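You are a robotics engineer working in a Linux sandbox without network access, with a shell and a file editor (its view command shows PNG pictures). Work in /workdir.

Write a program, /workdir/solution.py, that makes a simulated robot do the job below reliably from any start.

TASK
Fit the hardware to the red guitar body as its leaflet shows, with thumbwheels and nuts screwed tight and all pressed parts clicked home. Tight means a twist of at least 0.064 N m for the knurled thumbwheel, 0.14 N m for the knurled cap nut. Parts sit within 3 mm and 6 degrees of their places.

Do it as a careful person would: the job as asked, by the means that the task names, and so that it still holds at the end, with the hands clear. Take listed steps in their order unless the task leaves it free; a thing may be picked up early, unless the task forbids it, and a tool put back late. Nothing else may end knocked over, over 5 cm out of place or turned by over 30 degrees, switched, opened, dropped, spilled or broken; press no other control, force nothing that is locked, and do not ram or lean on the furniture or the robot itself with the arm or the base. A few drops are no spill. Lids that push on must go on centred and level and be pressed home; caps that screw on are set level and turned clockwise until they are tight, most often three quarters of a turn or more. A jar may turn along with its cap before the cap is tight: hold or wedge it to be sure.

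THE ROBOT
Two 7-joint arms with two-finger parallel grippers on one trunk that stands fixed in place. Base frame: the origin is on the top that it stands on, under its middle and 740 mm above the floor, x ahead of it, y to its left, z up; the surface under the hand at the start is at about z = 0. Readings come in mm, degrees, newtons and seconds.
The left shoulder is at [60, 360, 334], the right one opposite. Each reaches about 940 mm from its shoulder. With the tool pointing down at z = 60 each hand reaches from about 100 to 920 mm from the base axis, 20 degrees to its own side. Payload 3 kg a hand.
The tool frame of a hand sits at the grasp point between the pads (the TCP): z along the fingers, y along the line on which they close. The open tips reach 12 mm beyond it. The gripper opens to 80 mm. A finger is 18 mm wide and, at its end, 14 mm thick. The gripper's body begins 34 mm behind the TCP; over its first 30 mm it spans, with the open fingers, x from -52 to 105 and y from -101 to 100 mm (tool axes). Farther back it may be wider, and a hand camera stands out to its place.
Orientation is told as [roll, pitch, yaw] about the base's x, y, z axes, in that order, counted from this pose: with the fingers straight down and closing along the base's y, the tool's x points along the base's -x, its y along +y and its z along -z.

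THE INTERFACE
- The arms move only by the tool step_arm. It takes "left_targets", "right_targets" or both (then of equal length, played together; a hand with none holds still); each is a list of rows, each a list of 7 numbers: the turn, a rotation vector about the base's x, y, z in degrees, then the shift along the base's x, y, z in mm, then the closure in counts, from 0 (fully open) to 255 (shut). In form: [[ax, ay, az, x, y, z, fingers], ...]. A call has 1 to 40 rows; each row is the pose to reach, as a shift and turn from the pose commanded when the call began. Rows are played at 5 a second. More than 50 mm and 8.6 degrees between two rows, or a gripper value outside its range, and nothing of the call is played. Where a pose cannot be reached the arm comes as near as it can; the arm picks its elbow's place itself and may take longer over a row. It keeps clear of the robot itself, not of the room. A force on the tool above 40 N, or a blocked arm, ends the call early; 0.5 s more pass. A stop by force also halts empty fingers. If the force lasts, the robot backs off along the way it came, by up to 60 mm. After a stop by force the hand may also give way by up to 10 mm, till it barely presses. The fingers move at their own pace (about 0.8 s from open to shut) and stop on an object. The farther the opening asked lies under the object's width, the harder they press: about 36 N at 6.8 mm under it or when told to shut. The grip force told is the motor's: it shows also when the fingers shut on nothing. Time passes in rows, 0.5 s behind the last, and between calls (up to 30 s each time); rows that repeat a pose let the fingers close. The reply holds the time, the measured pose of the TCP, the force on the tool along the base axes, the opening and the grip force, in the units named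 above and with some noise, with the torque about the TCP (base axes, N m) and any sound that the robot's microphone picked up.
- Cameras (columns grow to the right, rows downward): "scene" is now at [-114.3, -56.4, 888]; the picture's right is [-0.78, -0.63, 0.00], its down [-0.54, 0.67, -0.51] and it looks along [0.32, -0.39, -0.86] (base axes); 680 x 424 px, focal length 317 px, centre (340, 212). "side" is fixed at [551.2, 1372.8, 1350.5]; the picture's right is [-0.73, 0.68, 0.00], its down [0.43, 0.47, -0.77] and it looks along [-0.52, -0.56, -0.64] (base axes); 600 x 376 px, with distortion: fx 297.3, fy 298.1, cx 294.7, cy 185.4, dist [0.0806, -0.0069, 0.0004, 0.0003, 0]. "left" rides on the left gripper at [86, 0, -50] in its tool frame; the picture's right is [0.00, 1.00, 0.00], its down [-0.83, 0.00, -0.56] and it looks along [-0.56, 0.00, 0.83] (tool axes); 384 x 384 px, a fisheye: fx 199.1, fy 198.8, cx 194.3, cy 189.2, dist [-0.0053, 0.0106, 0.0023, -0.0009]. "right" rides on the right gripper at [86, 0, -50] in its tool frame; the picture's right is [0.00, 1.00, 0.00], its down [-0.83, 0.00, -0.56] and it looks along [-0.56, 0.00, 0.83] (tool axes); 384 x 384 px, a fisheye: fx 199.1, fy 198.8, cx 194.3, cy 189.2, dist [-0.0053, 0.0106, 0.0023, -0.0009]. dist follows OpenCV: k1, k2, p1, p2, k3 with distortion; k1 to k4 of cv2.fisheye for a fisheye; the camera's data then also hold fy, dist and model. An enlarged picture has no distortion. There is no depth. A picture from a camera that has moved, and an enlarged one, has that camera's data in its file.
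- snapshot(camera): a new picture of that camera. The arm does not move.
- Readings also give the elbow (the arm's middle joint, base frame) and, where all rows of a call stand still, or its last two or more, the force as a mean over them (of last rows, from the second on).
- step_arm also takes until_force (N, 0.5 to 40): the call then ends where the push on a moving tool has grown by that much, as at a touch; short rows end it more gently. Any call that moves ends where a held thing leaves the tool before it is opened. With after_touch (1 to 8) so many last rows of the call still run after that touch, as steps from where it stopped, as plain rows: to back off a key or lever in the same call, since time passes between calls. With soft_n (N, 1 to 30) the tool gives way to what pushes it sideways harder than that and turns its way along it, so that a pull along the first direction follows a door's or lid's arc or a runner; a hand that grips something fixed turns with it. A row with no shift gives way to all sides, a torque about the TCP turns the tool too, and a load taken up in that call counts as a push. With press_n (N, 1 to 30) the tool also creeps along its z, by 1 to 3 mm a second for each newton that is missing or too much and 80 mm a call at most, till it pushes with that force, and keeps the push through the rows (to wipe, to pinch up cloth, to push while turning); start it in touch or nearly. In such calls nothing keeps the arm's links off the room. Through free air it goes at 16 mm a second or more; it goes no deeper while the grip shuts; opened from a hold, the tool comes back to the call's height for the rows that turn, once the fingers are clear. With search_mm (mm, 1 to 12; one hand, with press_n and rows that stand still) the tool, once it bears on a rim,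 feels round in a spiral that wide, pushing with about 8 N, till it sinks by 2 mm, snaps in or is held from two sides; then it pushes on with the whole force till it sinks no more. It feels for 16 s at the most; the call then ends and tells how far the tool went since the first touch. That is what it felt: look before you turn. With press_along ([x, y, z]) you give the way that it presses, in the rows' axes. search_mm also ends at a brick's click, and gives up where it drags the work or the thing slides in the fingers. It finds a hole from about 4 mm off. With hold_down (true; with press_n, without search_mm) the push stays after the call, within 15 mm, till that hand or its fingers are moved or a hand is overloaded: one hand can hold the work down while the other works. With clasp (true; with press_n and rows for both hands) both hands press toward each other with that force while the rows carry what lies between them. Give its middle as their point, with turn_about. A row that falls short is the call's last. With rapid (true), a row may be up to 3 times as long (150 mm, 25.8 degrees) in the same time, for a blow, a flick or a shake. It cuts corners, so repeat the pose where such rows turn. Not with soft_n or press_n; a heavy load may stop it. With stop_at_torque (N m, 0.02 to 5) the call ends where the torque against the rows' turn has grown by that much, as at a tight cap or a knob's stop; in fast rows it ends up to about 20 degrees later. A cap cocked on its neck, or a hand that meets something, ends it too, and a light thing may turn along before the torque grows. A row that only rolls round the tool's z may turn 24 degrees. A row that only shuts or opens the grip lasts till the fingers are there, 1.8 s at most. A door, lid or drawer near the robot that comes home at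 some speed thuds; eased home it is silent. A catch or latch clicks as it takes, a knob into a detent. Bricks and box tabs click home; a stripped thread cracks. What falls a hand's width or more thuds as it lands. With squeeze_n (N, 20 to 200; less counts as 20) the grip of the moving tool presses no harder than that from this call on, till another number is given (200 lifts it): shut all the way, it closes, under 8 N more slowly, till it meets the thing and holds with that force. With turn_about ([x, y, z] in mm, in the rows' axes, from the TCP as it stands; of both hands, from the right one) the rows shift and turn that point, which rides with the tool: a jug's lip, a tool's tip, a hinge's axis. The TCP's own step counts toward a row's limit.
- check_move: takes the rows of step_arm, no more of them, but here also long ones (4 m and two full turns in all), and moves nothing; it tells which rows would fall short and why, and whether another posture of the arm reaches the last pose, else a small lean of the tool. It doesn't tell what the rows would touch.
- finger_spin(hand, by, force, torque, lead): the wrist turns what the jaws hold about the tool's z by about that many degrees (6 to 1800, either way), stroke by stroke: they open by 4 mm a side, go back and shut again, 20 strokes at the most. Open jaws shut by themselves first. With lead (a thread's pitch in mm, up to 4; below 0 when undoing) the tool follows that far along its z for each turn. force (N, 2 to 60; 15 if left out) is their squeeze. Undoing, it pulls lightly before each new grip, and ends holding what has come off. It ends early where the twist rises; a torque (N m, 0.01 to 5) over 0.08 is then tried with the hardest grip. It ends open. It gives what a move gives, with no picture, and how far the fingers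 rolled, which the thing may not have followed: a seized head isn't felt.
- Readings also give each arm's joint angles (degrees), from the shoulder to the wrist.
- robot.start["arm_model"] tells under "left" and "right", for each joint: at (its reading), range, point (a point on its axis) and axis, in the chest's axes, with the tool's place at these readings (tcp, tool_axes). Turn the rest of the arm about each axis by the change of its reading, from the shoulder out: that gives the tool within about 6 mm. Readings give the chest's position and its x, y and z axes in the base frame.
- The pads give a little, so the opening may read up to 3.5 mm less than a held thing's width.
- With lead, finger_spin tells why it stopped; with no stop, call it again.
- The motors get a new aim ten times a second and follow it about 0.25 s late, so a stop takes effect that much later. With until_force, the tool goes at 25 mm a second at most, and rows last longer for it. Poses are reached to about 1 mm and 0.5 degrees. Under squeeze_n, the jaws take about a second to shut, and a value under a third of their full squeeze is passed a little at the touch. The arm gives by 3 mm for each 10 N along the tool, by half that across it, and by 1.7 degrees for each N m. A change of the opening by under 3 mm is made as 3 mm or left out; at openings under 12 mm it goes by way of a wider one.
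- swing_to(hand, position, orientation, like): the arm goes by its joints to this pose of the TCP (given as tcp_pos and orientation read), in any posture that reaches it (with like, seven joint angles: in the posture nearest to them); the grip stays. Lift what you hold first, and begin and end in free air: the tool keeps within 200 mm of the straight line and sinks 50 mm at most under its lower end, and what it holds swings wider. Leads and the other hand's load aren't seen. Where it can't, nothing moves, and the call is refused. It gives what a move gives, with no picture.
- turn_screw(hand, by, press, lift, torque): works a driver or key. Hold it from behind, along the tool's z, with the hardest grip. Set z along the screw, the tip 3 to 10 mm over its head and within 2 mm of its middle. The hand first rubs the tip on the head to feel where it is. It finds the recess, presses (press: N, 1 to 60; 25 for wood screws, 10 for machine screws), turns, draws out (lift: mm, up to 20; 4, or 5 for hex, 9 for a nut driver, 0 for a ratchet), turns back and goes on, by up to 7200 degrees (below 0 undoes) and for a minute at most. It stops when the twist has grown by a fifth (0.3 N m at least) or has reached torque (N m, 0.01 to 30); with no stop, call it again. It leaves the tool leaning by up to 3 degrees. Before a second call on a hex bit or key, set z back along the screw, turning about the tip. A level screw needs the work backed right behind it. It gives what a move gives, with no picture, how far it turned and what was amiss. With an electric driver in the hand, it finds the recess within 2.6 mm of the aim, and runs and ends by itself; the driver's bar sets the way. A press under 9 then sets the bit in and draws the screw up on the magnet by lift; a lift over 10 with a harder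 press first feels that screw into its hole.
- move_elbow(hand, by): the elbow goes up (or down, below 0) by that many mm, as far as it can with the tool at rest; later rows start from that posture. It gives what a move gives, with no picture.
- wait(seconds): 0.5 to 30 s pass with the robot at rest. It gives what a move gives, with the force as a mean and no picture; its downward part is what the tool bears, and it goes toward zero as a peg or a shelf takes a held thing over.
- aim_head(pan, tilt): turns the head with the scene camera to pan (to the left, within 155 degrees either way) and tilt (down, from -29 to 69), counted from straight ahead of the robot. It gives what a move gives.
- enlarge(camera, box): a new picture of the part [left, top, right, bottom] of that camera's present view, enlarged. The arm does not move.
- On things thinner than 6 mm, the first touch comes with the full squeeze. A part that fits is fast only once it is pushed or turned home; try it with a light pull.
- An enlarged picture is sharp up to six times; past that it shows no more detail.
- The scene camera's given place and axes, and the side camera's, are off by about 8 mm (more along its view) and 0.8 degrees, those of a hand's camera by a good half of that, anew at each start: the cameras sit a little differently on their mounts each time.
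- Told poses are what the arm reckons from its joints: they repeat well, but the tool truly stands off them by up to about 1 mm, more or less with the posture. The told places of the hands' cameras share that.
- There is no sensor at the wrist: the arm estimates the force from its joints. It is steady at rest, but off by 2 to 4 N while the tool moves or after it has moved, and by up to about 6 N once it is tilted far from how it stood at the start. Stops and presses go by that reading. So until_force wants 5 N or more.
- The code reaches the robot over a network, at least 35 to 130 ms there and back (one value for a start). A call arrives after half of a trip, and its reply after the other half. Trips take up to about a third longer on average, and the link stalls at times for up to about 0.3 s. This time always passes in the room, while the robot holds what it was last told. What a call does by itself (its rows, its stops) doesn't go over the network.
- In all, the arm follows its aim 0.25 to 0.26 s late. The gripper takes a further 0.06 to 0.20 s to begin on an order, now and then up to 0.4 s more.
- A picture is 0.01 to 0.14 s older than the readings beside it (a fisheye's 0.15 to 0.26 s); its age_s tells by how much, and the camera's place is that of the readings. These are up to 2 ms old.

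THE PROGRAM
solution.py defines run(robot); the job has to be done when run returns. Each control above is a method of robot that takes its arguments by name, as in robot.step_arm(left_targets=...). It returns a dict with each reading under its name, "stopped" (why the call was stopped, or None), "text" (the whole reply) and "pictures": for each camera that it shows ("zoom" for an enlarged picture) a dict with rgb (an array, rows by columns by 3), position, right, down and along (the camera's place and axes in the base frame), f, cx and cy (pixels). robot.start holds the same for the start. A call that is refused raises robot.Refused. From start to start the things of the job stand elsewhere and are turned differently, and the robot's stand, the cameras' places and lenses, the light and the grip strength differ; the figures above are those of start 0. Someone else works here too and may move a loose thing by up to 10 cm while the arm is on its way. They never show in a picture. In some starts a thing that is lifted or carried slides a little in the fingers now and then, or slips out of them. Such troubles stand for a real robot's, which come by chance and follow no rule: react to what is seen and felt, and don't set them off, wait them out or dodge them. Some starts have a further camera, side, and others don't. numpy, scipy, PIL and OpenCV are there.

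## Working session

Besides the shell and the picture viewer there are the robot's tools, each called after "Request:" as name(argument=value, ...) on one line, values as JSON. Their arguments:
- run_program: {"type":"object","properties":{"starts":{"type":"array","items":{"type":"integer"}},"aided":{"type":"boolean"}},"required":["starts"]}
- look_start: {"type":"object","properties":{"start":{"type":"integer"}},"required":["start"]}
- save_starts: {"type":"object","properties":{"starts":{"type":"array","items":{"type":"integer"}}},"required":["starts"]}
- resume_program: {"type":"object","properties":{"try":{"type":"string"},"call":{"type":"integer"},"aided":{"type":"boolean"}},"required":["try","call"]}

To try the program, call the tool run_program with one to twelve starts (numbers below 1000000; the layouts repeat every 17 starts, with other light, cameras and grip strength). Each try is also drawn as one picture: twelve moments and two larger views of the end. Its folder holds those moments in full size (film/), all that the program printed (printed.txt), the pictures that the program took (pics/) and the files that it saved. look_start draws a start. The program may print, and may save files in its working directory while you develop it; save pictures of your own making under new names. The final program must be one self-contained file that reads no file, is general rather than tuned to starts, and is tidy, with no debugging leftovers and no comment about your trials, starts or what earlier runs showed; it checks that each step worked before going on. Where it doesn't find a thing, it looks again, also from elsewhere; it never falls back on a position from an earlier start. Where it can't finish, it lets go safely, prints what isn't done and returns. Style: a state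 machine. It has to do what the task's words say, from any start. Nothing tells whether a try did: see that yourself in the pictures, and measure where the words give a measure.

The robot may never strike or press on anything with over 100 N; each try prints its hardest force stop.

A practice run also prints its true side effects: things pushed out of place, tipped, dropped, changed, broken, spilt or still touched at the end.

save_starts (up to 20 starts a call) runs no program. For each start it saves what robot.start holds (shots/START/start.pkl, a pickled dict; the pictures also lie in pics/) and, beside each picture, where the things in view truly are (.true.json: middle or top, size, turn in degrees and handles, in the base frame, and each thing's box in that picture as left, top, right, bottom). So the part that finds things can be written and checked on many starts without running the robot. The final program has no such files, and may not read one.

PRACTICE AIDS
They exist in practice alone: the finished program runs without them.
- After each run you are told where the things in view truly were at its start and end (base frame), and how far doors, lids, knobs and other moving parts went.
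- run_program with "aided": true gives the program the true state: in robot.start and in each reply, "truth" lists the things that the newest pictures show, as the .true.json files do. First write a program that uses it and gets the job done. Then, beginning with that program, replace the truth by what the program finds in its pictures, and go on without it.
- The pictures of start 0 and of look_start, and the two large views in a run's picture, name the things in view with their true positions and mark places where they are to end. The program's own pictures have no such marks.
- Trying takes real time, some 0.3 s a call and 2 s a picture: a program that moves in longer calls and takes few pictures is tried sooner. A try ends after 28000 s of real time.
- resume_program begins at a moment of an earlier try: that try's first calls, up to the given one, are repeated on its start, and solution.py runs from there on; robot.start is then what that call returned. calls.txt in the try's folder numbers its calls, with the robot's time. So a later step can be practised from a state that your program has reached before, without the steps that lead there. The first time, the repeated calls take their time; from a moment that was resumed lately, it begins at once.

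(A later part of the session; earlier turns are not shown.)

```bash
cd /workdir; cat src/00_head.py src/10_kin.py src/50_arm.py
```

```text
"""Fits the hardware to the red guitar body in the order of its leaflet.

Lengths are in mm and angles in degrees. Poses are 4 x 4 matrices in the robot's base frame.
"""
import copy
import itertools
from collections import Counter
from dataclasses import dataclass, field, replace
from enum import Enum
from functools import cache, cached_property, partial

import cv2
import numpy as np
from scipy.optimize import least_squares
from scipy.spatial.transform import Rotation

UP = np.array([0.0, 0.0, 1.0])
FINGERS_DOWN = np.diag([-1.0, 1.0, -1.0, 1.0])


class Setback(Exception):
    """A step did not work; the state machine decides how to go on."""


def pose(x=0.0, y=0.0, z=0.0, yaw=0.0, pitch=0.0, roll=0.0):
    angles = np.radians((yaw, pitch, roll))
    (a, c, e), (b, d, f) = np.cos(angles).tolist(), np.sin(angles).tolist()
    return np.array([[a * c, a * d * f - b * e, a * d * e + b * f, x], [b * c, b * d * f + a * e, b * d * e - a * f, y],
                     [-d, c * f, c * e, z], [0, 0, 0, 1]])


def twist(v):
    """The pose given by a shift and a rotation vector."""
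    T = np.eye(4)
    T[:3, :3] = cv2.Rodrigues(np.radians(np.asarray(v[3:], float)))[0]
    T[:3, 3] = v[:3]
    return T


def inverse(T):
    return np.linalg.inv(T)


def carry(T, points):
    """Points of a frame, seen from outside it; T may be a stack of poses."""
    return points @ np.swapaxes(T[..., :3, :3], -1, -2) + (T[..., None, :3, 3] if T.ndim > 2 else T[:3, 3])


def raised(T, height):
    return pose(z=height) @ T


def heading(T):
    return np.degrees(np.arctan2(T[1, 0], T[0, 0]))


def lean(T):
    return np.degrees(np.arccos(np.clip(T[2, 2], -1, 1)))


def turn_between(A, B):
    return Rotation.from_matrix(B[:3, :3] @ A[:3, :3].T).as_rotvec(degrees=True)


def apart(A, B):
    return np.linalg.norm(A[:2, 3] - B[:2, 3])


def unit(v):
    return v / np.maximum(np.linalg.norm(v, axis=-1, keepdims=True), 1e-9)


def dot(a, b):
    return (a * b).sum(-1)


# ---------------------------------------------------------------------------------- kinematics

class Kinematics:
    """One arm as a chain of links; joint angles are given as the robot reads them."""

    LINKS = ((0, 0, 0), (0, 0, -90), (0, 316, 90), (82.5, 0, 90), (-82.5, 384, -90), (0, 0, 90), (88, 0, 90))
    TOOL = pose(z=207, yaw=135)
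    SIGNS = {"right": (1, 1, 1, -1, 1, -1, 1), "left": (-1, 1, -1, -1, -1, -1, -1)}
    OFFSET = np.array((0, 0, 0, 0, 0, 180, 45))
    # Balls that cover the arm: link, centre in that link's frame, radius.
    BALLS = np.array([
        (0, 0, 0, -284, 85), (0, -70, 0, -284, 85), (0, 0, 0, -214, 70), (1, 0, 0, -164, 60), (1, 0, -20, -104, 60),
        (1, 0, -55, -44, 60), (1, 0, -72, 0, 62), (2, 0, 0, 72, 62), (2, 0, 0, 0, 60), (2, 0, -51, 50, 60),
        (2, 0, -106, 20, 60), (2, 0, -166, 0, 60), (3, 0, 0, -90, 60), (3, 40, 25, -45, 60), (3, 82, 55, 0, 62),
        (4, 0, 0, 55, 62), (4, 0, 0, 0, 60), (4, -42, 45, 25, 60), (4, -82, 90, 0, 60), (5, 0, 0, -234, 58),
        (5, 0, 30, -184, 50), (5, 0, 75, -134, 35), (5, 0, 85, -79, 38), (5, 0, 80, 0, 55), (5, 0, 35, 0, 52),
        (6, 0, 0, 5, 52), (6, 44, 14, 0, 52), (6, 88, 39, 0, 50), (6, 88, -11, 0, 50), (7, 0, 0, 76, 46)], float)

    def __init__(self, start, side):
        model = start["arm_model"][side]
        chest = np.eye(4)
        chest[:3, :3], chest[:3, 3] = np.transpose(start["chest axes"]), start["chest position"]
        self.shoulder = chest @ pose(*model["point"][0])
        self.low, self.high = np.transpose(model["range"])
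        self.sign = np.array(self.SIGNS[side])
        self.links = [pose(roll=roll) @ pose(x=a, z=d) for a, d, roll in self.LINKS]

    def frames(self, q):
        """The frames of the foot, the seven links and the tool for each row of joint angles."""
        angle = np.radians(np.atleast_2d(q) * self.sign + self.OFFSET)
        turns = np.tile(np.eye(4), (*angle.shape, 1, 1))
        turns[..., 0, 0] = turns[..., 1, 1] = np.cos(angle)
        turns[..., 1, 0], turns[..., 0, 1] = np.sin(angle), -np.sin(angle)
        chain = [np.tile(self.shoulder, (len(angle), 1, 1))]
        for joint, link in enumerate(self.links):
            chain.append(chain[-1] @ link @ turns[:, joint])
        return np.stack(chain + [chain[-1] @ self.TOOL], 1)

    def balls(self, frames):
        T = frames[:, self.BALLS[:, 0].astype(int)]
        return np.einsum("nkij,kj->nki", T[..., :3, :3], self.BALLS[:, 1:4]) + T[..., :3, 3]

    def room_to_limits(self, q):
        return np.minimum(q - self.low, self.high - q).min(-1)

    def reach(self, tools):
        """Roughly how far each of a stack of tool poses lies within the arm's reach, both near and far."""
        to_shoulder = self.shoulder[:3, 3] - (tools @ inverse(self.TOOL))[:, :3, 3]
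        square = dot(to_shoulder, to_shoulder) + 88 ** 2
        across = np.linalg.norm(np.cross(to_shoulder, tools[:, :3, 2]), axis=1)
        beside = np.linalg.norm(to_shoulder[:, :2], axis=1) - np.interp(to_shoulder[:, 2], (40, 110), (272, 200))
        return np.min([708 - np.sqrt(square - 176 * across), np.sqrt(square - 140 * across) - 205, beside / 4], 0)

    def postures(self, T, step=2.0):
        """All postures that reach a tool pose, sampled along the last joint."""
        flange = inverse(self.shoulder) @ T @ inverse(self.TOOL)
        x7, y7, z7, origin = flange[:3].T
        last = np.arange(self.low[6], self.high[6], step)
        a7 = np.radians(np.tile(last, 4) * self.sign[6] + self.OFFSET[6])[:, None]
        wrist_way, shoulder_way = np.repeat([[1, 1, -1, -1], [1, -1, 1, -1]], len(last), 1)
        x6, z6 = np.cos(a7) * x7 - np.sin(a7) * y7, np.sin(a7) * x7 + np.cos(a7) * y7
        back = 88 * x6 - origin
        upper, fore = np.hypot(316, 82.5), np.hypot(384, 82.5)
        with np.errstate(invalid="ignore"):
            inner = np.arccos((upper ** 2 + fore ** 2 - dot(back, back)) / (2 * upper * fore))
            a4 = inner - np.pi - np.arctan(82.5 / 316) - np.arctan(82.5 / 384)
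            c, s = np.cos(a4)[:, None], np.sin(a4)[:, None]
            across, along = 82.5 - 82.5 * c - 316 * s, 82.5 * s - 316 * c - 384
            u, v = dot(back, x6), -back @ z7
            a6 = np.arctan2(u, v) + wrist_way * np.arccos(along[:, 0] / np.hypot(u, v))
            z5 = np.sin(a6)[:, None] * x6 - np.cos(a6)[:, None] * z7
            x5 = np.cos(a6)[:, None] * x6 + np.sin(a6)[:, None] * z7
            x4 = (back - along * z5) / across
            a5 = np.arctan2(-dot(x5, np.cross(x4, z5)), dot(x5, x4))
            x3, z3 = c * x4 - s * z5, s * x4 + c * z5
            a2 = shoulder_way * np.arccos(np.clip(z3[:, 2], -1, 1))
            a1 = np.arctan2(shoulder_way * z3[:, 1], shoulder_way * z3[:, 0])
            x2 = np.c_[np.cos(a1) * np.cos(a2), np.sin(a1) * np.cos(a2), -np.sin(a2)]
            a3 = np.arctan2(x3[:, 1] * np.cos(a1) - x3[:, 0] * np.sin(a1), dot(x3, x2))
            q = (np.degrees(np.c_[a1, a2, a3, a4, a5, a6, a7]) - self.OFFSET) * self.sign
            middle = (self.low + self.high) / 2
            q = (q - middle + 180) % 360 - 180 + middle
            return q[self.room_to_limits(q) > 2]

    def follow(self, q, T, rounds=6):
        """The postures that the arm comes to when it moves its tool to T by the least joint travel."""
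        q = np.array(q, float)
        for _ in range(rounds):
            frames = self.frames(q)
            tool, axes = frames[:, -1], frames[:, 1:8, :3, 2] * self.sign[:, None]
            miss = np.c_[(T[:3, 3] - tool[:, :3, 3]) / 200,
                         Rotation.from_matrix(T[:3, :3] @ np.swapaxes(tool[:, :3, :3], 1, 2)).as_rotvec()]
            J = np.concatenate([np.cross(axes, tool[:, None, :3, 3] - frames[:, 1:8, :3, 3]) / 200, axes], 2)
            step = (J @ np.linalg.solve(np.swapaxes(J, 1, 2) @ J + 1e-4 * np.eye(6), miss[..., None]))[..., 0]
            q += np.degrees(step * np.minimum(1, 0.2 / np.abs(step).max(1, keepdims=True).clip(1e-9)))
        return q, np.linalg.norm(miss, axis=1) * 200 < 1


# ---------------------------------------------------------------------------------- the arms

class Arm:
    """Plans and makes the moves of one arm, and takes the pictures of its camera."""

    TRAVEL_FLOOR = 88        # all that travels stays above the guitar and what is fitted to it
    HOVER = 140              # the height of the TCP at which journeys begin and end
    JOINT_COST = np.array([1, 1, 1, 1, 0.7, 0.5, 0.25])
    PARKED = {"right": (0, -45, 0, 95, 0, 90, 0), "left": (-62, -40, 0, 145, 0, 75, 0)}

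    def __init__(self, robot, side, room):
        self.robot, self.side, self.room = robot, side, room
        self.kinematics = Kinematics(robot.start, side)
        self.foot = self.kinematics.shoulder[:2, 3]
        room.arm_feet.append(self.foot)
        self.lens = robot.start["pictures"][side]
        self.reply = robot.start
        self.error = np.zeros(9)
        self.calibrated = False
        self.other = None
        self.rest = self.joints      # how this arm stands while the other one works
        self.arrival = self.joints   # where its last journey ended
        self.way = UP                # how the hand gets back up from where it works
        self.closure = 0
        self.settled = True
        self.snapped = False
        self.refused = []
        self.hover = self.HOVER
        self.load = np.zeros((0, 3))
        self.skin = np.vstack([box_skin(low, high, 30) for low, high in hand_boxes(80)[1:8]])
        self.random = np.random.default_rng(0)

    def read(self, name):
        return self.reply[f"{self.side}_{name}"]

    @property
    def tool(self):
        roll, pitch, yaw = self.read("orientation")
        return pose(*self.read("tcp_pos"), yaw=yaw, pitch=pitch, roll=roll) @ FINGERS_DOWN

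    @property
    def joints(self):
        return np.array(self.read("joint angles"), float)

    # -- planning

    def bulk(self):
        """Centres and radii of balls that cover the arm and its hand at rest."""
        frames = self.kinematics.frames(self.rest)
        hand = carry(frames[0, -1], np.array([(0, -60, -60), (0, 60, -60), (60, 0, -55), (0, 0, -30)]))
        return np.r_[self.kinematics.balls(frames)[0], hand], np.r_[self.kinematics.BALLS[:, 4], [62] * 4]

    def clearance(self, q, travelling=True):
        """How far the arm keeps from the room, the other arm and itself, for each row of joint angles."""
        frames = self.kinematics.frames(q)
        balls, link, radius = self.kinematics.balls(frames), *self.kinematics.BALLS[:, [0, 4]].T
        hand = carry(frames[:, -1], np.r_[self.skin, self.load])
        points = np.concatenate([balls[:, link > 1], hand], 1)
        radii = np.r_[radius[link > 1], np.zeros(hand.shape[1])]
        outer = np.r_[link[link > 1] > 5, np.ones(hand.shape[1], bool)]
        others, other_radii = self.other.bulk()
        links = radii > 0
        free = [(self.room.distance(points) - radii - np.where(outer, 3, 10) * links)[:, links | travelling].min(1),
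                (points[..., 2] - radii - self.TRAVEL_FLOOR)[:, ~outer | travelling].min(1),
                ball_gap(points, radii, others[None], other_radii) - (22 if travelling else 8),
                ball_gap(points[:, outer], radii[outer], balls[:, link < 3], radius[link < 3]),
                ball_gap(balls[:, link == 5], radius[link == 5], balls[:, link < 3], radius[link < 3]) - 20]
        free += [np.linalg.norm((np.atleast_2d(q) - bad) * self.JOINT_COST, axis=1) - 8 for bad in self.refused]
        return np.min(free, 0)

    def plan(self, first, *onward):
        """The best posture at `first` from which the tool can go on through the other poses, and its cost."""
        postures = self.kinematics.postures(first, 3)
        cramped = np.linalg.norm((first, *onward)[-1][:2, 3] - self.foot) < 215    # no room there to turn the wrist over
        q = postures = postures[np.abs(postures[:, 4]) < (115 if cramped else 150)]
        if not len(q):
            return None, np.inf
        free, slack = self.clearance(q), self.kinematics.room_to_limits(q)
        for T in onward:
            good = free > 3
            if not good.any():
                return None, np.inf
            postures, free, slack = postures[good], free[good], slack[good]
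            q, reached = self.kinematics.follow(q[good], T)
            free = np.minimum(free, np.where(reached, self.clearance(q, travelling=False), -1))
            slack = np.minimum(slack, self.kinematics.room_to_limits(q))
        cost = (0.3 * np.linalg.norm((postures - self.joints) * self.JOINT_COST, axis=1)
                + 0.4 * np.abs(postures[:, [0, 2, 4]]).sum(1)
                + np.interp(self.kinematics.room_to_limits(q), (2, 6, 12), (130, 30, 0)) + 4 * np.maximum(0, 9 - slack)
                + 2 * np.maximum(0, 30 - free))
        cost[(free <= 3) | (slack <= 2)] = np.inf
        return (postures[cost.argmin()], cost.min()) if np.isfinite(cost.min()) else (None, np.inf)

    def passable(self, a, b):
        """Whether the joints can go straight from a to b; ends that lie close to something may be left."""
        share = np.linspace(0, 1, 3 + int(np.abs((b - a) * self.JOINT_COST).max() / 2))[:, None]
        free = self.clearance(a + share * (b - a))
        return (free >= np.minimum(8, min(free[0], free[-1]) - 1)).all()

    def route(self, goal):
        """Postures that lead to the goal: a tree is grown from each end until the two meet."""
        trees = [[[self.joints]], [[goal]]]
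        low, high = self.kinematics.low + 6, self.kinematics.high - 6
        meeting = [trees[0][0], trees[1][0]]
        for attempt in range(4000):
            if meeting and self.passable(meeting[0][-1], meeting[1][-1]):
                return self.shorten(meeting[0] + meeting[1][::-1])
            share = self.random.random()
            aim = self.joints + share * (goal - self.joints) + self.random.normal(0, min(90, 12 + attempt / 3), 7)
            aim, meeting = np.clip(aim, low, high), None
            branch = self.nearest(trees[attempt % 2], aim)
            step = aim - branch[-1]
            new = branch[-1] + step * min(1, 45 / np.linalg.norm(step * self.JOINT_COST))
            if self.clearance(new)[0] > 8 and self.passable(branch[-1], new):
                trees[attempt % 2].append(branch + [new])
                meeting = [self.nearest(tree, new) for tree in trees]
        raise Setback(f"the {self.side} arm finds no way")

    def nearest(self, tree, q):
        return tree[np.linalg.norm((np.array([branch[-1] for branch in tree]) - q) * self.JOINT_COST, axis=1).argmin()]

    def shorten(self, path):
        short = [path[0]]
        while len(path) > 1:
            far = next(k for k in range(len(path) - 1, 0, -1) if k == 1 or self.passable(path[0], path[k]))
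            path = path[far:]
            short.append(path[0])
        return short

    # -- moving

    def call(self, name, **arguments):
        try:
            self.reply = getattr(self.robot, name)(**arguments)
        except self.robot.Refused as refusal:
            raise Setback(f"{name} was refused: {refusal}")
        self.settled = name == "wait"
        self.snapped |= "snap" in self.reply["text"].partition("heard")[2]
        return self.reply["stopped"]

    def settle(self):
        if not self.settled:
            self.call("wait", seconds=0.5)

    def swing(self, q):
        """One stage of a journey, in halves if need be; False if the robot will not take that posture."""
        T = self.kinematics.frames(q)[0, -1] @ FINGERS_DOWN
        angles = Rotation.from_matrix(T[:3, :3]).as_euler("xyz", degrees=True)
        try:
            stopped = self.call("swing_to", hand=self.side, position=T[:3, 3].tolist(), orientation=angles.tolist(),
                                like=q.tolist())
        except Setback:
            if np.abs(q - self.joints).max() > 12:
                return self.swing((self.joints + q) / 2) and self.swing(q)
            self.refused.append(q)
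            return False
        if stopped:
            raise Setback(f"the swing was stopped: {stopped}")
        return np.abs(self.joints - q).max() < 30

    def travel(self, goal):
        """Swings to a posture through free air, in stages short enough to stay on the checked path."""
        for _ in range(6):
            if self.clearance(goal)[0] < 0:
                break
            path, stages = self.route(goal), []
            for a, b in zip(path, path[1:]):
                stages += list(np.linspace(a, b, 2 + int(np.abs((b - a) * self.JOINT_COST).max() / 45))[1:])
            if all(self.swing(q) for q in stages):
                self.refused, self.arrival, self.way = [], goal, UP
                return self.settle()
        raise Setback(f"the {self.side} arm cannot swing there")

    def go(self, *choices):
        """Travels to the first of these tool poses that the arm can take; False if there is none."""
        for T in choices:
            posture, _ = self.plan(T)
            if posture is not None:
                self.travel(posture)
                return True
        return False

    def park(self):
        self.rest = np.array(self.PARKED[self.side], float)
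        self.travel(self.rest)

    def rows(self, target, pace, start=None):
        start = self.tool if start is None else start
        step = np.r_[turn_between(start, target), target[:3, 3] - start[:3, 3]]
        count = int(np.ceil(max(np.linalg.norm(step[3:]) / pace, np.linalg.norm(step[:3]) / 7, 1)))
        return [[*(step * k / count).tolist(), self.closure] for k in range(1, count + 1)]

    def play(self, rows, **options):
        return self.call("step_arm", **{f"{self.side}_targets": rows}, **options)

    def move(self, target, pace=30, **options):
        """Moves the tool in a straight line at `pace` mm a row; returns why it stopped, if it did."""
        while True:
            rows = self.rows(target, pace)
            stopped = self.play(rows[:40], **options)
            if stopped or len(rows) <= 40:
                return stopped

    def glide(self, target, pace=30):
        """A straight move that has to get there untouched."""
        stopped = self.move(target, pace)
        if stopped or np.linalg.norm(self.tool[:3, 3] - target[:3, 3]) > 12:
            raise Setback(f"the move fell short: {stopped or 'out of reach'}")

    def ease(self, target, pace=30, within=0.25):
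        """Moves the tool to a pose and takes up what the motors fall short by."""
        for _ in range(4):
            self.settle()
            if (np.linalg.norm(self.tool[:3, 3] - target[:3, 3]) < 4 * within
                    and max(apart(self.tool, target), np.linalg.norm(turn_between(self.tool, target))) < within):
                break
            self.glide(target, pace)

    def rise(self, by=np.inf):
        """Draws the hand back up; if the arm cannot do that in a straight line, to where its last journey ended."""
        height = min(self.hover, self.tool[2, 3] + by)
        if self.tool[2, 3] < height - 1:
            stopped = self.move(pose(*(height - self.tool[2, 3]) * self.way) @ self.tool, pace=15)
            if stopped or (self.tool[2, 3] < height - 12 and not self.swing(self.arrival)):
                raise Setback(f"the hand does not get up: {stopped or 'out of reach'}")

    def press(self, force, rows=8, **options):
        return self.play([[0, 0, 0, 0, 0, 0, self.closure]] * rows, press_n=force, **options)

    def relax(self):
        """Takes back the push that is left after a touch or a press."""
        self.settle()
        if self.read("ft_force")[2] > 6:
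            self.move(raised(self.tool, 0.3 * (self.read("ft_force")[2] - 2)), pace=3)

    def set_gap(self, gap):
        self.closure = int(np.clip(round(255 * (1 - gap / 80)), 0, 255))
        self.play([[0, 0, 0, 0, 0, 0, self.closure]])

    # -- looking

    def look(self, point, half):
        """A picture that reaches about `half` mm round a point."""
        self.settle()
        local = carry(inverse(self.tool @ CAMERA @ twist(self.error[:6])), np.array(point, float))
        corners = (local[:2] + half * np.linalg.norm(local) / local[2] * np.array([(-1, -1), (-1, 1), (1, -1), (1, 1)]))
        off_axis = np.linalg.norm(corners, axis=1, keepdims=True)
        pixels = self.lens["f"] * unit(corners) * np.arctan2(off_axis, local[2]) + (self.lens["cx"], self.lens["cy"])
        size = self.lens["rgb"].shape[0]
        side = int(np.clip(np.ptp(pixels, axis=0).mean(), size / 6, size))
        left, top = np.clip(np.round(pixels.mean(0) - side / 2), 0, size - side).astype(int).tolist()
        reply = self.robot.enlarge(camera=self.side, box=[left, top, left + side, top + side])
        return View(reply["pictures"]["zoom"], self.error, self.read("finger_gap"))

    def in_sight(self, q, point):
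        """Whether the camera sees a point past the room and both arms."""
        frames = self.kinematics.frames(q)
        eye = (frames[0, -1] @ CAMERA)[:3, 3]
        ray = (eye + np.linspace(0.1, 0.9, 17)[:, None] * (point - eye))[None]
        own = self.kinematics.BALLS[:, 0] < 5
        others, radii = self.other.bulk()
        return min(self.room.distance(ray).min() + 10, ball_gap(ray, np.zeros(17), others[None], radii)[0],
                   ball_gap(ray, np.zeros(17), self.kinematics.balls(frames)[:, own], self.kinematics.BALLS[own, 4])[0]) > 0

    def face(self, point, distance, yaws=range(-135, 181, 45), pitch=24):
        """Takes the camera to where it looks down on a point, as steeply as it can; False if it cannot."""
        point, best, chosen = np.array(point, float), np.inf, None
        for slant in (0, 15, 30, 45):
            for yaw, bearing in itertools.product(yaws, range(0, 360, 45) if slant else [0]):
                if 4 * slant >= best:
                    break
                ray = pose(yaw=bearing, pitch=slant)[:3, 2]
                aim = twist((0, 0, 0, *(slant * np.cross(UP, ray) / max(np.hypot(*ray[:2]), 1e-9))))
                camera = aim @ pose(yaw=yaw, pitch=pitch) @ FINGERS_DOWN @ CAMERA
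                camera[:3, 3] = point + distance * ray
                q, cost = self.plan(camera @ inverse(CAMERA))
                cost += 4 * slant
                if cost < best and self.in_sight(q, point):
                    best, chosen = cost, q
        if chosen is not None:
            self.travel(chosen)
        return chosen is not None


def ball_gap(points, radii, centres, centre_radii):
    """The least gap between two sets of balls, for each row."""
    square = dot(points, points)[:, :, None] + dot(centres, centres)[:, None] - 2 * points @ np.swapaxes(centres, 1, 2)
    return (np.sqrt(np.maximum(square, 0)) - radii[:, None] - centre_radii).min((1, 2))
```

```bash
cd /workdir; cat src/70_job.py | head -300
```

```text
# ---------------------------------------------------------------------------------- the job

State = Enum("State", "START FIND_GUITAR SURVEY SIGHT SEEK CHOOSE PLAN LOCATE NUDGE PICK RAKE SET_DOWN CARRY INSERT SNAP "
                      "RELEASE SCREW PRESS CHECK RECOVER FINISH DONE")


class Job:
    """The state machine. Each state is the method of its name and returns the next state.

    The right arm fits each part from a square grasp. A part that lies too awkwardly for that is a chore:
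    either arm first moves it into the open. Where the fingers do not get round it, it is raked out with the
    end of a long part, or nudged out with the fingertips.
    """

    PATIENCE = 40        # strikes that one seat may cost
    COMFORTABLE = 350    # the highest cost of a grasp with which a part is fitted

    def __init__(self, robot):
        self.room, self.seats = Room(), leaflet()
        self.arms = self.right, self.left = Arm(robot, "right", self.room), Arm(robot, "left", self.room)
        self.right.other, self.left.other = self.left, self.right
        self.arm = self.right
        self.random = np.random.default_rng(0)
        self.chores = []             # the last one is done first
        self.strikes = self.surveys = 0
        self.part = self.grasp = None
        self.stuck = None            # the part that is to be raked out with this one
        self.held = None             # the part's pose in the tool frame, while it is in the hand
        self.first_sight = None      # that pose as the hand's camera saw it after the grip, and how sure that was
        self.place = None            # the seat's pose as the part is turned to go in, in the guitar's frame
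        self.guitar = None           # the guitar's pose as it was last seen from close above the seat
        self.inserted = False        # whether the part has been let go in its seat
        self.fast = False            # whether it has been felt to be home or tight
        self.reworks = 0             # how often it has been pressed or screwed since

    @property
    def seat(self):
        """The first seat of the leaflet that is still empty."""
        return next((seat for seat in self.seats if not seat.done), None)

    @property
    def wanted(self):
        return Counter(seat.kind for seat in self.seats if not seat.done)

    def run(self):
        state = State.START
        while state is not State.DONE:
            try:
                following = getattr(self, state.name.lower())()
            except Setback as setback:
                print(f"{state.name}{f' ({self.part.kind.name})' if self.part else ''}: {setback}")
                self.strikes += 1
                following = State.DONE if state is State.FINISH else State.RECOVER
            state = State.FINISH if self.strikes > self.PATIENCE and following is not State.DONE else following

    # -- finding things

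    def start(self):
        """Takes the left hand up and out of the way."""
        T = self.left.tool
        T[0, 3], T[2, 3] = min(T[0, 3], 400), 420
        self.left.move(T)
        self.left.park()
        self.right.rest = np.array(Arm.PARKED["right"], float)
        return State.FIND_GUITAR

    def find_guitar(self):
        for x, y, z in ((400, -300, 380), (380, -80, 420), (340, -420, 450), (400, 150, 420)):
            if self.arm.go(pose(x, y, z, pitch=24) @ FINGERS_DOWN):
                view = self.arm.look((x - 20, y, GUITAR_TOP), 450)
                rough = spot_guitar(view)
                if rough is not None:
                    self.room.guitar, _, _ = fit_guitar([view], GUITAR_CAVITIES, rough, self.arm.error)
                    self.calibrate(self.arm, [view])
                    return State.SURVEY
        raise Setback("the guitar is not in sight")

    def survey(self):
        """Looks over the whole bench for the parts that are still to be fitted, each time from other places."""
        room, self.part = self.room, None
        self.take_up(self.right)
        self.arm.set_gap(80)
        shift = ((0, 0, 0), (-60, 80, 0), (45, 130, 0))[self.surveys % 3]
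        views = [self.arm.look(point, 140) for point in self.viewpoints() + shift if self.arm.face(point, 380)]
        centre, half = carry(room.guitar, np.array([-35.0, 110, 0])), (400, 565)
        sightings = find_parts(views, room, centre, half, self.wanted)
        if self.surveys:
            sightings += find_parts(views, room, centre, half, {self.seat.kind: 2}, (0, GUITAR_TOP))
        fitted = [part for part in room.parts if part.fitted]
        room.parts = fitted + sift(sightings + [replace(part, score=0) for part in room.loose], self.wanted, fitted)
        room.clutter = find_clutter(views, room, centre, half)
        self.chores = [part for kind in reversed(self.wanted) for part in room.loose
                       if part.kind is kind and self.will_be_awkward(part)]
        self.surveys += 1
        return State.CHOOSE

    def sight(self):
        """Looks at the part from close above."""
        place = self.part.pose[:3, 3]
        self.arm.set_gap(80)
        if self.arm.face(place, 240):
            view = self.arm.look(place, self.part.kind.radius + 50)
            if self.find_again(self.part, [view], 45, [place[2]]):
                self.part.sighted = True
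                return State.CHOOSE
        return State.SEEK

    def seek(self):
        """Looks from several sides round the place where the part was."""
        part, former, views = self.part, self.part.pose, []
        self.take_up(self.right)
        self.arm.set_gap(80)
        nearest = sorted(self.viewpoints(), key=lambda point: abs(np.linalg.norm(point[:2] - former[:2, 3]) - 120))
        for point in (former[:3, 3], *nearest[:4]):
            if self.arm.face(point, 380):
                views.append(self.arm.look((point + former[:3, 3]) / 2, 170))
                if len(views) > 1 and self.find_again(part, views, 190, {former[2, 3], part.kind.rest, 0, GUITAR_TOP}):
                    part.sighted = apart(part.pose, former) < 10
                    return State.CHOOSE
        self.room.parts.remove(part)
        self.strikes += 3
        return State.SURVEY

    # -- choosing what to do

    def choose(self):
        """Takes on the next chore, or else the part for the next seat that is easiest to get."""
        self.chores = [part for part in self.chores if part.tries <= 10]
        self.part, self.stuck = self.chores[-1] if self.chores else None, None
        if self.part:
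            return State.PLAN if self.part.sighted else State.SIGHT
        if not self.seat:
            return State.FINISH
        options = [(Approach(self.arms, self.room, part, self.random).to_fit(), part)
                   for part in self.room.loose if part.kind is self.seat.kind]
        if not options:
            print(f"The {self.seat.kind.name} has not been found.")
            self.strikes += 7
            return State.SURVEY
        self.grasp, self.part = min(options, key=lambda option: (option[0].cost, option[1].tries))
        if self.grasp.cost < self.COMFORTABLE + 20 * self.strikes:
            return State.LOCATE
        self.part.tries = min(self.part.tries, 5)
        self.chores.append(self.part)
        self.strikes += 3
        return State.CHOOSE

    def plan(self):
        """Finds a way to move an awkward part. If there is none, its nearest neighbour has to go first."""
        part = self.part
        part.tries += 1
        approach = Approach(self.arms, self.room, part, self.random)
        self.grasp = approach.to_move()
        rakes = [other for other in self.room.loose if other.kind in RAKES and other not in self.chores]
        if self.grasp.cost > 450 and rakes and part.tries % 3:
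            self.grasp, self.part = min(((Approach(self.arms, self.room, rake, self.random).to_wield(), rake) for rake in rakes),
                                        key=lambda option: option[0].cost + 200 * (option[1].kind is BRIDGE))
            self.chores.append(self.part)
            if self.grasp.cost > self.COMFORTABLE:
                return State.CHOOSE
            self.stuck = part
            return State.LOCATE
        self.grasp = approach.to_nudge(self.grasp)
        if np.isfinite(self.grasp.cost):
            return State.LOCATE
        gaps = {other: other.kind.body.distance(carry(inverse(other.pose) @ part.pose, part.kind.probes)).min()
                for other in self.room.loose if not other.tries and other not in self.chores}
        if min(gaps.values(), default=np.inf) < 80:
            self.chores.append(min(gaps, key=gaps.get))
        else:
            part.tries += 3
        return State.CHOOSE

    def locate(self):
        """Goes above the part and finds exactly where it lies."""
        arm, part = self.grasp.arm, self.part
        self.room.tried.append((part.pose, part.pose @ self.grasp.tool))
        self.take_up(arm)
        arm.travel(self.grasp.posture)
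        arm.set_gap(self.grasp.gap)
        arm.way = way_out(self.room, part.pose @ self.grasp.tool)
        views = self.look_closer([])
        arm.glide(backed(self.room, part.pose @ self.grasp.tool, 35))
        self.look_closer(views)
        part.sighted = False
        return State.PICK if self.grasp.push is None else State.NUDGE

    # -- moving parts

    def nudge(self):
        """Pushes or drags the part out of its corner with the fingertips."""
        self.stroke(self.part, self.grasp, 3 * self.grasp.drag)
        return State.SIGHT

    def pick(self):
        arm, part, grasp = self.arm, self.part, self.grasp
        short = self.reach_down(part.pose @ grasp.tool)
        if short > 2 and not (self.chores and bite(grasp.grip, inverse(part.pose @ grasp.grip.frame) @ arm.tool) > 2.5):
            raise Setback("the hand did not get down to it")
        arm.set_gap(0)
        if not self.is_holding():
            raise Setback(f"the fingers shut to {arm.read('finger_gap')} mm")
        self.held = gripped(part, grasp.grip, arm.tool)
        self.first_sight = self.see_held(self.held)
        aside = Approach(self.arms, self.room, part, self.random).elbow_room(arm.tool, grasp.grip.width)
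        if aside.any():
            arm.move(pose(*aside) @ arm.tool, pace=3, until_force=12)
        arm.load = carry(self.held, part.kind.skin(8))
        arm.hover = max(Arm.HOVER, arm.tool[2, 3] + 45, 185 if self.stuck else 0)
        arm.rise()
        return State.RAKE if self.stuck else State.SET_DOWN if self.chores else State.CARRY

    def rake(self):
        """Pushes the stuck part toward the open with the far end of the held one, till the fingers can get at it."""
        arm, part = self.arm, self.stuck
        for _ in range(9):
            place = part.pose[:3, 3]
            if not (arm.face(place, 250, pitch=0) and self.follow_slide()
                    and self.find_again(part, [arm.look(place, part.kind.radius + 50)], 45, [place[2]])):
                break
            approach = Approach(self.arms, self.room, part, self.random)
            if approach.is_within_grasp():
                break
            stroke = approach.to_rake(self.part, self.held)
            if not np.isfinite(stroke.cost):
                break
            self.room.tried.append((part.pose, part.pose @ stroke.tool))
            arm.travel(stroke.posture)
            self.stroke(part, stroke, 1.5)
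        part.sighted = False
        return State.SET_DOWN

    def set_down(self):
        """Puts the part in a roomy place, from where it can be taken squarely."""
        arm, part, gap = self.arm, self.part, max(14, self.grasp.grip.width + 7)
        posture, spot = choose_spot(arm, self.right, self.room, part, self.held, gap)
        if spot is None:
            self.held = inverse(self.grasp.tool)
            raise Setback("there is no free place for it as it lies in the fingers")
        arm.travel(posture)
        self.follow_slide()
        tool = spot @ inverse(self.held)
        arm.glide(raised(tool, 35))
        if not arm.move(raised(tool, 6), pace=5, until_force=8):
            arm.move(raised(tool, -1.5), pace=1.5, until_force=8)
        if arm.tool[2, 3] > tool[2, 3] + 5:
            self.room.clutter.append(carry(spot, at_height(part.kind.rim[0], 30)))
            raise Setback("something lies where it was to go")
        self.let_go(gap)
        part.pose = spot
        self.chores = [chore for chore in self.chores if chore is not part]
        arm.rise()
        return State.CHOOSE

    def carry(self):
        """Brings the part above its seat, turned so that the hand has the most room there."""
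        arm, seat = self.arm, self.seat
        places = seat.pose @ offsets(yaw=seat.kind.turns(15))
        tools = self.room.guitar @ raised(places, seat.catch) @ inverse(self.held)
        relief = Relief(self.room, (self.room.guitar @ seat.pose)[:3, 3], self.part)
        costs = crowding(relief.clearance(raised(tools, 1), self.grasp.grip.width + 4))
        _, posture, self.place = cheapest(arm, list(zip(costs, tools, places)))
        if posture is None or lean(tools[0] @ FINGERS_DOWN) > 8:
            self.chores.append(self.part)
            raise Setback("it cannot be fitted as it lies in the fingers")
        arm.travel(posture)
        self.guitar = self.room.guitar
        return State.INSERT

    # -- fitting parts

    def insert(self):
        """Lines the part up by eye and lowers it till it rests."""
        arm, seat = self.arm, self.seat
        arm.ease(raised(self.seated_tool(), seat.entry + 12), within=0.6)
        if not self.follow_slide():
            raise Setback("it has shifted in the fingers")
        self.see_guitar()
        seated = self.seated_tool()
        arm.ease(raised(seated, seat.entry + 3), pace=10)
        arm.snapped = False
        arm.move(raised(seated, max(-3, GUITAR_TOP + 12.7 - seated[2, 3])), pace=1.5, until_force=9)
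        highest = seat.catch + min(2.5, (seat.entry - seat.catch) / 2)
        if self.height() > highest and self.is_holding() and not arm.snapped:
            arm.press(8, rows=5, search_mm=4)
        if not arm.snapped and (self.height() > highest or not self.is_holding()):
            raise Setback(f"it sticks {self.height():.1f} mm above its seat")
        return State.SNAP if seat.press and seat.kind is not RING else State.RELEASE

    def snap(self):
        """Pushes the held part home."""
        for force in (12, 20, 27):
            if not self.arm.snapped:
                self.arm.press(force)
        return State.RELEASE

    def release(self):
        seat = self.seat
```

```bash
cd /workdir; cat src/70_job.py | tail -n +301
```

```text
        self.let_go(max(12.5, self.grasp.grip.width + (8 if seat.torque else 4)))
        self.part.pose, self.inserted, self.reworks = self.room.guitar @ self.place, True, 0
        self.fast = self.arm.snapped if seat.press else not seat.torque
        return State.CHECK if self.fast else State.SCREW if seat.torque else State.PRESS

    def screw(self):
        """Spins the wheel or nut down its thread till it is tight. One that has bound too high is first undone a turn."""
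        arm, seat, grip = self.arm, self.seat, self.grasp.grip
        axis = pose(*(self.guitar @ seat.pose)[:3, 3] + (grip.tips + 13.5) * UP)
        self.reworks += 1
        if arm.tool[2, 3] > axis[2, 3] + 20:
            arm.set_gap(grip.width + 8)
            self.come_above(axis, 30, 22)
        for by in [-360] * self.fast + [810] * 5:
            wind_up = np.clip(arm.joints[6] + 45 + 70 * np.sign(by), -170, 170)
            arm.ease(axis @ pose(yaw=heading(arm.tool @ FINGERS_DOWN) + wind_up) @ FINGERS_DOWN, pace=8, within=0.5)
            stopped = arm.call("finger_spin", hand=arm.side, by=by, force=30, torque=seat.torque * (1 if by > 0 else 2),
                               lead=0.8 * np.sign(by))
            arm.set_gap(grip.width + 8)
            self.fast = by > 0 and "twist" in (stopped or "")
            if self.fast:
                break
        return State.CHECK

    def press(self):
        """Feels for the part from above with the fingertips, and presses it home."""
        arm, seat = self.arm, self.seat
        x, y, yaw, gap = seat.press or (0, 0, 0, 0)
        self.reworks += 1
        arm.rise()
        arm.set_gap(gap)
        tool = self.come_above(self.guitar @ self.place @ pose(x, y, seat.kind.height + 12, yaw=yaw), 180 if gap else 30, 9)
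        touched = arm.move(raised(tool, -4), pace=1.5, until_force=9)
        for force in (14, 22, 30) if seat.press and touched else ():
            if not arm.snapped:
                arm.press(force)
        arm.relax()
        low_enough = bool(touched) and arm.tool[2, 3] < tool[2, 3] + 2
        self.fast = arm.snapped or (low_enough and (not seat.press or self.reworks > 1))
        return State.CHECK

    def check(self):
        """Looks whether the part sits in its place. Where eye and touch disagree, it is worked on again."""
        arm, seat, part, kind = self.arm, self.seat, self.part, self.seat.kind
        arm.rise(35)
        arm.set_gap(70)
        self.see_guitar()
        seated = self.guitar @ self.place
        view = arm.look(carry(seated, kind.height / 2 * UP), kind.radius + 14)
        shape = Assembly([(kind.shape, self.place)], [])
        T = best_pose([view], shape, self.guitar @ offsets(z=np.arange(-4, 8.1, 0.5)))
        T = fit_shape([view], shape, T, seated, (0.3, 0.3, 3, 1, 1, bool(kind.symmetry)))
        high, sure = (inverse(seated) @ T @ self.place)[2, 3], agreement(view, shape, T)
        astray = best_pose([view], kind.shape, raised(seated, seat.catch / 2) @ surroundings(bool(kind.symmetry)))
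        arm.rise()
        if apart(astray, seated) > 4 and agreement(view, kind.shape, astray) > sure + 0.15:
            print(f"The {kind.name} lies beside its place.")
            part.pose, self.fast, self.reworks = astray, False, 3
        looks_home = sure > 0.4 and high < (0.7 * seat.catch if seat.torque else 3.5)
        if self.fast and (looks_home or self.reworks > 1):
            print(f"Step {seat.step}: the {kind.name} is fitted ({high:+.1f} mm, {sure:.2f}).")
            seat.done = part.fitted = True
            self.inserted, self.strikes = False, 0
            return State.CHOOSE
        print(f"The {kind.name} is not home yet ({high:+.1f} mm, {sure:.2f}).")
        self.strikes += 1
        if self.reworks < 3:
            return State.SCREW if seat.torque else State.PRESS
        self.inserted = False
        self.chores.append(part)
        return State.CHOOSE

    # -- getting out of trouble

    def recover(self):
        """Gets the hand clear after a setback, and goes on from what it then holds."""
        arm, part = self.arm, self.part
        if not self.right.calibrated:
            return State.START
        if self.held is not None and self.is_holding():
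            arm.rise()
            return State.CARRY if self.strikes % 3 and not self.chores else State.SET_DOWN
        if self.held is not None:
            part.pose = pose(*arm.tool[:2, 3])
        self.let_go(max(self.grasp.gap if self.grasp else 0, arm.read("finger_gap")))
        arm.rise()
        if self.inserted:
            self.come_above(self.guitar @ self.place @ pose(z=part.kind.height + 12), 30, 35)
            return State.CHECK
        if not self.surveys or self.strikes % 6 == 0:
            return State.SURVEY
        return State.SEEK if part else State.CHOOSE

    def finish(self):
        """Sets down what the hand still holds, takes the hand away and tells how things stand."""
        arm = self.arm
        undone = [seat.kind.name for seat in self.seats if not seat.done]
        print("Not done: " + ", ".join(undone) if undone else "All the hardware is fitted.")
        if self.held is not None:
            arm.move(raised(arm.tool, 10 - arm.tool[2, 3]), pace=3, until_force=8)
            self.let_go(self.grasp.gap)
        arm.rise()
        arm.park()
        return State.DONE

    # -- what the states share

    def take_up(self, arm):
        """Goes on with this arm, with the other one out of its way."""
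        if arm is not self.arm:
            self.arm.park()
            self.arm = arm
        if not arm.calibrated:
            self.calibrate(arm, [])

    def calibrate(self, arm, views):
        """Finds the error of a hand's camera on the guitar; the first arm also fixes the guitar's pose."""
        guitar, known = self.room.guitar, arm.other.calibrated
        for x, y, z, yaw, pitch in ((0, 0, 220, 0, 10), (0, 30, 140, -80, 0), (0, -60, 140, 80, 0), (0, 0, 200, 150, 10),
                                    (0, 0, 200, -150, 10), (0, 60, 110, 0, 0), (-20, -60, 110, 0, 0)):
            if arm.go(guitar @ pose(x, y, z, yaw=yaw, pitch=pitch) @ FINGERS_DOWN):
                views.append(arm.look(carry(guitar, np.array([-10.0, y, 0])), 0.8 * z))
        for yaw, distance in ((0, 200), (90, 300), (180, 220), (-90, 260), (45, 180), (-45, 340), (135, 240)):
            if len(views) < 5 and arm.face(carry(guitar, np.array([-30.0, 70, 0])), distance, [yaw]):
                views.append(arm.look(carry(guitar, np.array([-20.0, 40, 0])), 150))
        filled = [seat.pose[:3, 3] for seat in self.seats if seat.done]
        cavities = [cavity for cavity in GUITAR_CAVITIES if all(cavity.distance(point) > 0 for point in filled)]
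        if len(views) < 2 or not cavities:
            raise Setback(f"the {arm.side} camera does not see enough of the guitar")
        guitar, error, share = fit_guitar(views, cavities, guitar, arm.error, known)
        if share < 0.5:
            raise Setback(f"the {arm.side} camera does not make out the guitar's cavities")
        self.room.guitar, arm.error, arm.calibrated = guitar, error, True

    def viewpoints(self):
        """Points of the bench round the guitar, row by row in a zigzag."""
        columns = (290, 150, -10, -175, -330)
        points = np.array([(x, y, -GUITAR_TOP) for row, y in enumerate((-370, -220, -60, 100, 265, 440))
                           for x in columns[::1 if row % 2 else -1] if abs(x) > 100 or abs(y) > 150])
        points = carry(self.room.guitar, points)
        from_feet = np.linalg.norm(points[:, None, :2] - self.room.arm_feet, axis=2).min(1)
        return points[(self.room.distance(points + 100 * UP) > -15) & (from_feet > 100)]

    def find_again(self, part, views, half, floors):
        """Renews a part's pose from views of the square round it; False if they do not show it."""
        sightings = find_parts(views, self.room, part.pose[:2, 3], half, {part.kind: self.wanted[part.kind]}, floors)
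        for sighting in sift(sightings, {part.kind: 1}, [other for other in self.room.parts if other is not part]):
            part.pose = sighting.pose
            return True
        return False

    def look_closer(self, views):
        """Refines the part's pose with one more view, unless the part is hidden; returns the views that count."""
        part, kind = self.part, self.part.kind
        view = self.arm.look(carry(part.pose, kind.body.top * UP), kind.radius + 16)
        view = view if part.pose[2, 3] >= GUITAR_TOP else view.without(self.room.guitar_outline)
        if view.shows(carry(part.pose, kind.probes)).mean() < 0.6:
            return views
        T = part.pose if views else best_pose([view], kind.shape, part.pose @ surroundings(bool(kind.symmetry)))
        T = fit_shape(views + [view], kind.shape, T, T, (2, 2, 0.7 * len(views), 0, 0, 3 * bool(kind.symmetry)))
        if agreement(view, kind.shape, T) > max(0.4, LEAST_SCORE.get(kind, 0) - 0.12) - 0.1 * len(views):
            part.pose = raised(T, part.pose[2, 3] - T[2, 3])
            return views + [view]
        if not part.sighted:
            raise Setback("it is not where it was")
        return views

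    def will_be_awkward(self, part):
        """Whether a part stands on another one, or will have no square grasp when its turn comes."""
        earlier = list(itertools.takewhile(lambda seat: seat.kind is not part.kind, self.seats))
        then = copy.copy(self.room)
        then.parts = ([Part(seat.kind, then.guitar @ seat.pose) for seat in earlier]
                      + [other for other in then.loose if all(other.kind is not seat.kind for seat in earlier)])
        return (part.pose[2, 3] > part.kind.rest + 1
                or Approach(self.arms, then, part, self.random).to_fit().cost > self.COMFORTABLE)

    def reach_down(self, tool):
        """Lowers the hand to a pose; returns by how much it falls short."""
        arm = self.arm
        arm.ease(backed(self.room, tool, 30), within=0.35)
        arm.move(tool, pace=10, until_force=10)
        arm.settle()
        return np.linalg.norm(arm.tool[:3, 3] - tool[:3, 3])

    def stroke(self, part, nudge, above):
        """Makes a nudge, beginning a little above its pose."""
        arm, way = self.arm, pose(*part.pose[:3, :3] @ nudge.push)
        arm.way = way_out(self.room, part.pose @ nudge.tool)
        if self.reach_down(raised(part.pose @ nudge.tool, above)) > 2:
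            raise Setback("the hand did not get down to it")
        start = arm.tool
        if nudge.drag:
            arm.move(raised(start, -5), pace=1.5, until_force=7)
            arm.play(arm.rows(arm.tool, 3) * 2 + arm.rows(way @ arm.tool, 3), press_n=5, press_along=[0, 0, -1])
        else:
            arm.move(way @ start, pace=5, until_force=12)
            arm.move(pose(*-2 * unit(way[:3, 3])) @ arm.tool)
        part.pose = pose(*(arm.tool - start)[:2, 3]) @ part.pose
        arm.way = way_out(self.room, arm.tool)
        arm.rise()

    def come_above(self, spot, step, height):
        """Takes the empty hand to a height above a spot, turned by the best multiple of `step`; returns its pose there."""
        self.arm.rise()
        _, posture, tool = cheapest(self.arm, [(0, T, T) for T in spot @ offsets(yaw=range(0, 360, step)) @ FINGERS_DOWN])
        if posture is None:
            raise Setback("the arm does not reach its seat")
        self.arm.travel(posture)
        self.arm.ease(raised(tool, height))
        return tool

    def is_holding(self):
        width = self.grasp.grip.width
        return max(1.2, width - 4.5) < self.arm.read("finger_gap") < width + 2.5

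    def see_held(self, held, least=-np.inf):
        """The part's pose in the hand as the camera sees it, and how sure that is. Below `least` it looks farther."""
        kind = self.part.kind
        view = self.arm.look(carry(self.arm.tool @ held, kind.height / 2 * UP), kind.radius + 6)
        pads = pose(*carry(view.tool, 6 * UP), yaw=heading(view.tool @ pose(yaw=90)) - 90)
        for slides in (offsets(x=[0]), offsets(x=np.arange(-3, 3.1), z=np.arange(-7, 1.1), pitch=range(-45, 46, 3))):
            T = best_pose([view], kind.shape, pads @ slides @ inverse(pads) @ view.tool @ held)
            T = fit_shape([view], kind.shape, T, pads, (0.5, 0.3, 1.5, 0.5, 4, bool(kind.symmetry)), (2, 1.2, 0.7, 0.4))
            if agreement(view, kind.shape, T) > least:
                break
        return inverse(view.tool) @ T, agreement(view, kind.shape, T)

    def follow_slide(self):
        """Takes account of how the part has slid in the fingers; False if the camera cannot tell."""
        if not self.is_holding():
            raise Setback("it has slipped out of the fingers")
        former, former_sure = self.first_sight
        sight, sure = self.see_held(former, 0.7 * former_sure)
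        if sure < max(0.25, 0.5 * former_sure):
            return False
        slide = sight @ inverse(former)
        if np.linalg.norm(sight[:3, 3] - former[:3, 3]) > 0.8 or lean(slide) > 1.5:
            self.held, self.first_sight = slide @ self.held, (sight, sure)
        if lean(slide) > 8:
            raise Setback(f"it has turned by {lean(slide):.0f} degrees in the fingers")
        return True

    def see_guitar(self):
        """Finds the guitar anew round the seat, as this posture's camera sees it."""
        guitar = self.room.guitar
        view = self.arm.look((guitar @ self.place)[:3, 3], 75)
        fitted = [(part.kind.shape, inverse(guitar) @ part.pose) for part in self.room.parts
                  if part.fitted or (part is self.part and self.inserted)]
        in_hand = [] if self.held is None else [(self.part.kind.shape, inverse(guitar) @ view.tool @ self.held)]
        scene = Assembly([(Shape(GUITAR_FIXTURES.blocks[:-4], GUITAR_CAVITIES), np.eye(4)), *fitted], in_hand)
        self.guitar = fit_shape([view], scene, guitar, guitar @ self.place, (1, 1, 0.7, 0.1, 0.1, 0.2))

    def seated_tool(self):
        return self.guitar @ self.place @ inverse(self.held)

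    def height(self):
        """How high the held part is above its seat."""
        return self.arm.tool[2, 3] - self.seated_tool()[2, 3]

    def let_go(self, gap):
        self.arm.relax()
        self.arm.set_gap(gap)
        self.held, self.arm.load, self.arm.hover = None, np.zeros((0, 3)), Arm.HOVER


def gripped(part, grip, tool):
    """A part's pose in the tool frame once the fingers have centred it and turned it along their pads."""
    held = inverse(tool) @ part.pose
    _, across, _, middle = (held @ grip.frame)[:3].T
    if not part.kind.symmetry:
        return pose(y=-middle[1]) @ held
    skew = np.cross(across, (0, np.sign(across[1]), 0))
    return twist((0, 0, 0, *np.degrees(np.arcsin(np.linalg.norm(skew))) * unit(skew))) @ pose(y=-middle @ across / across[1]) @ held


def run(robot):
    Job(robot).run()
```

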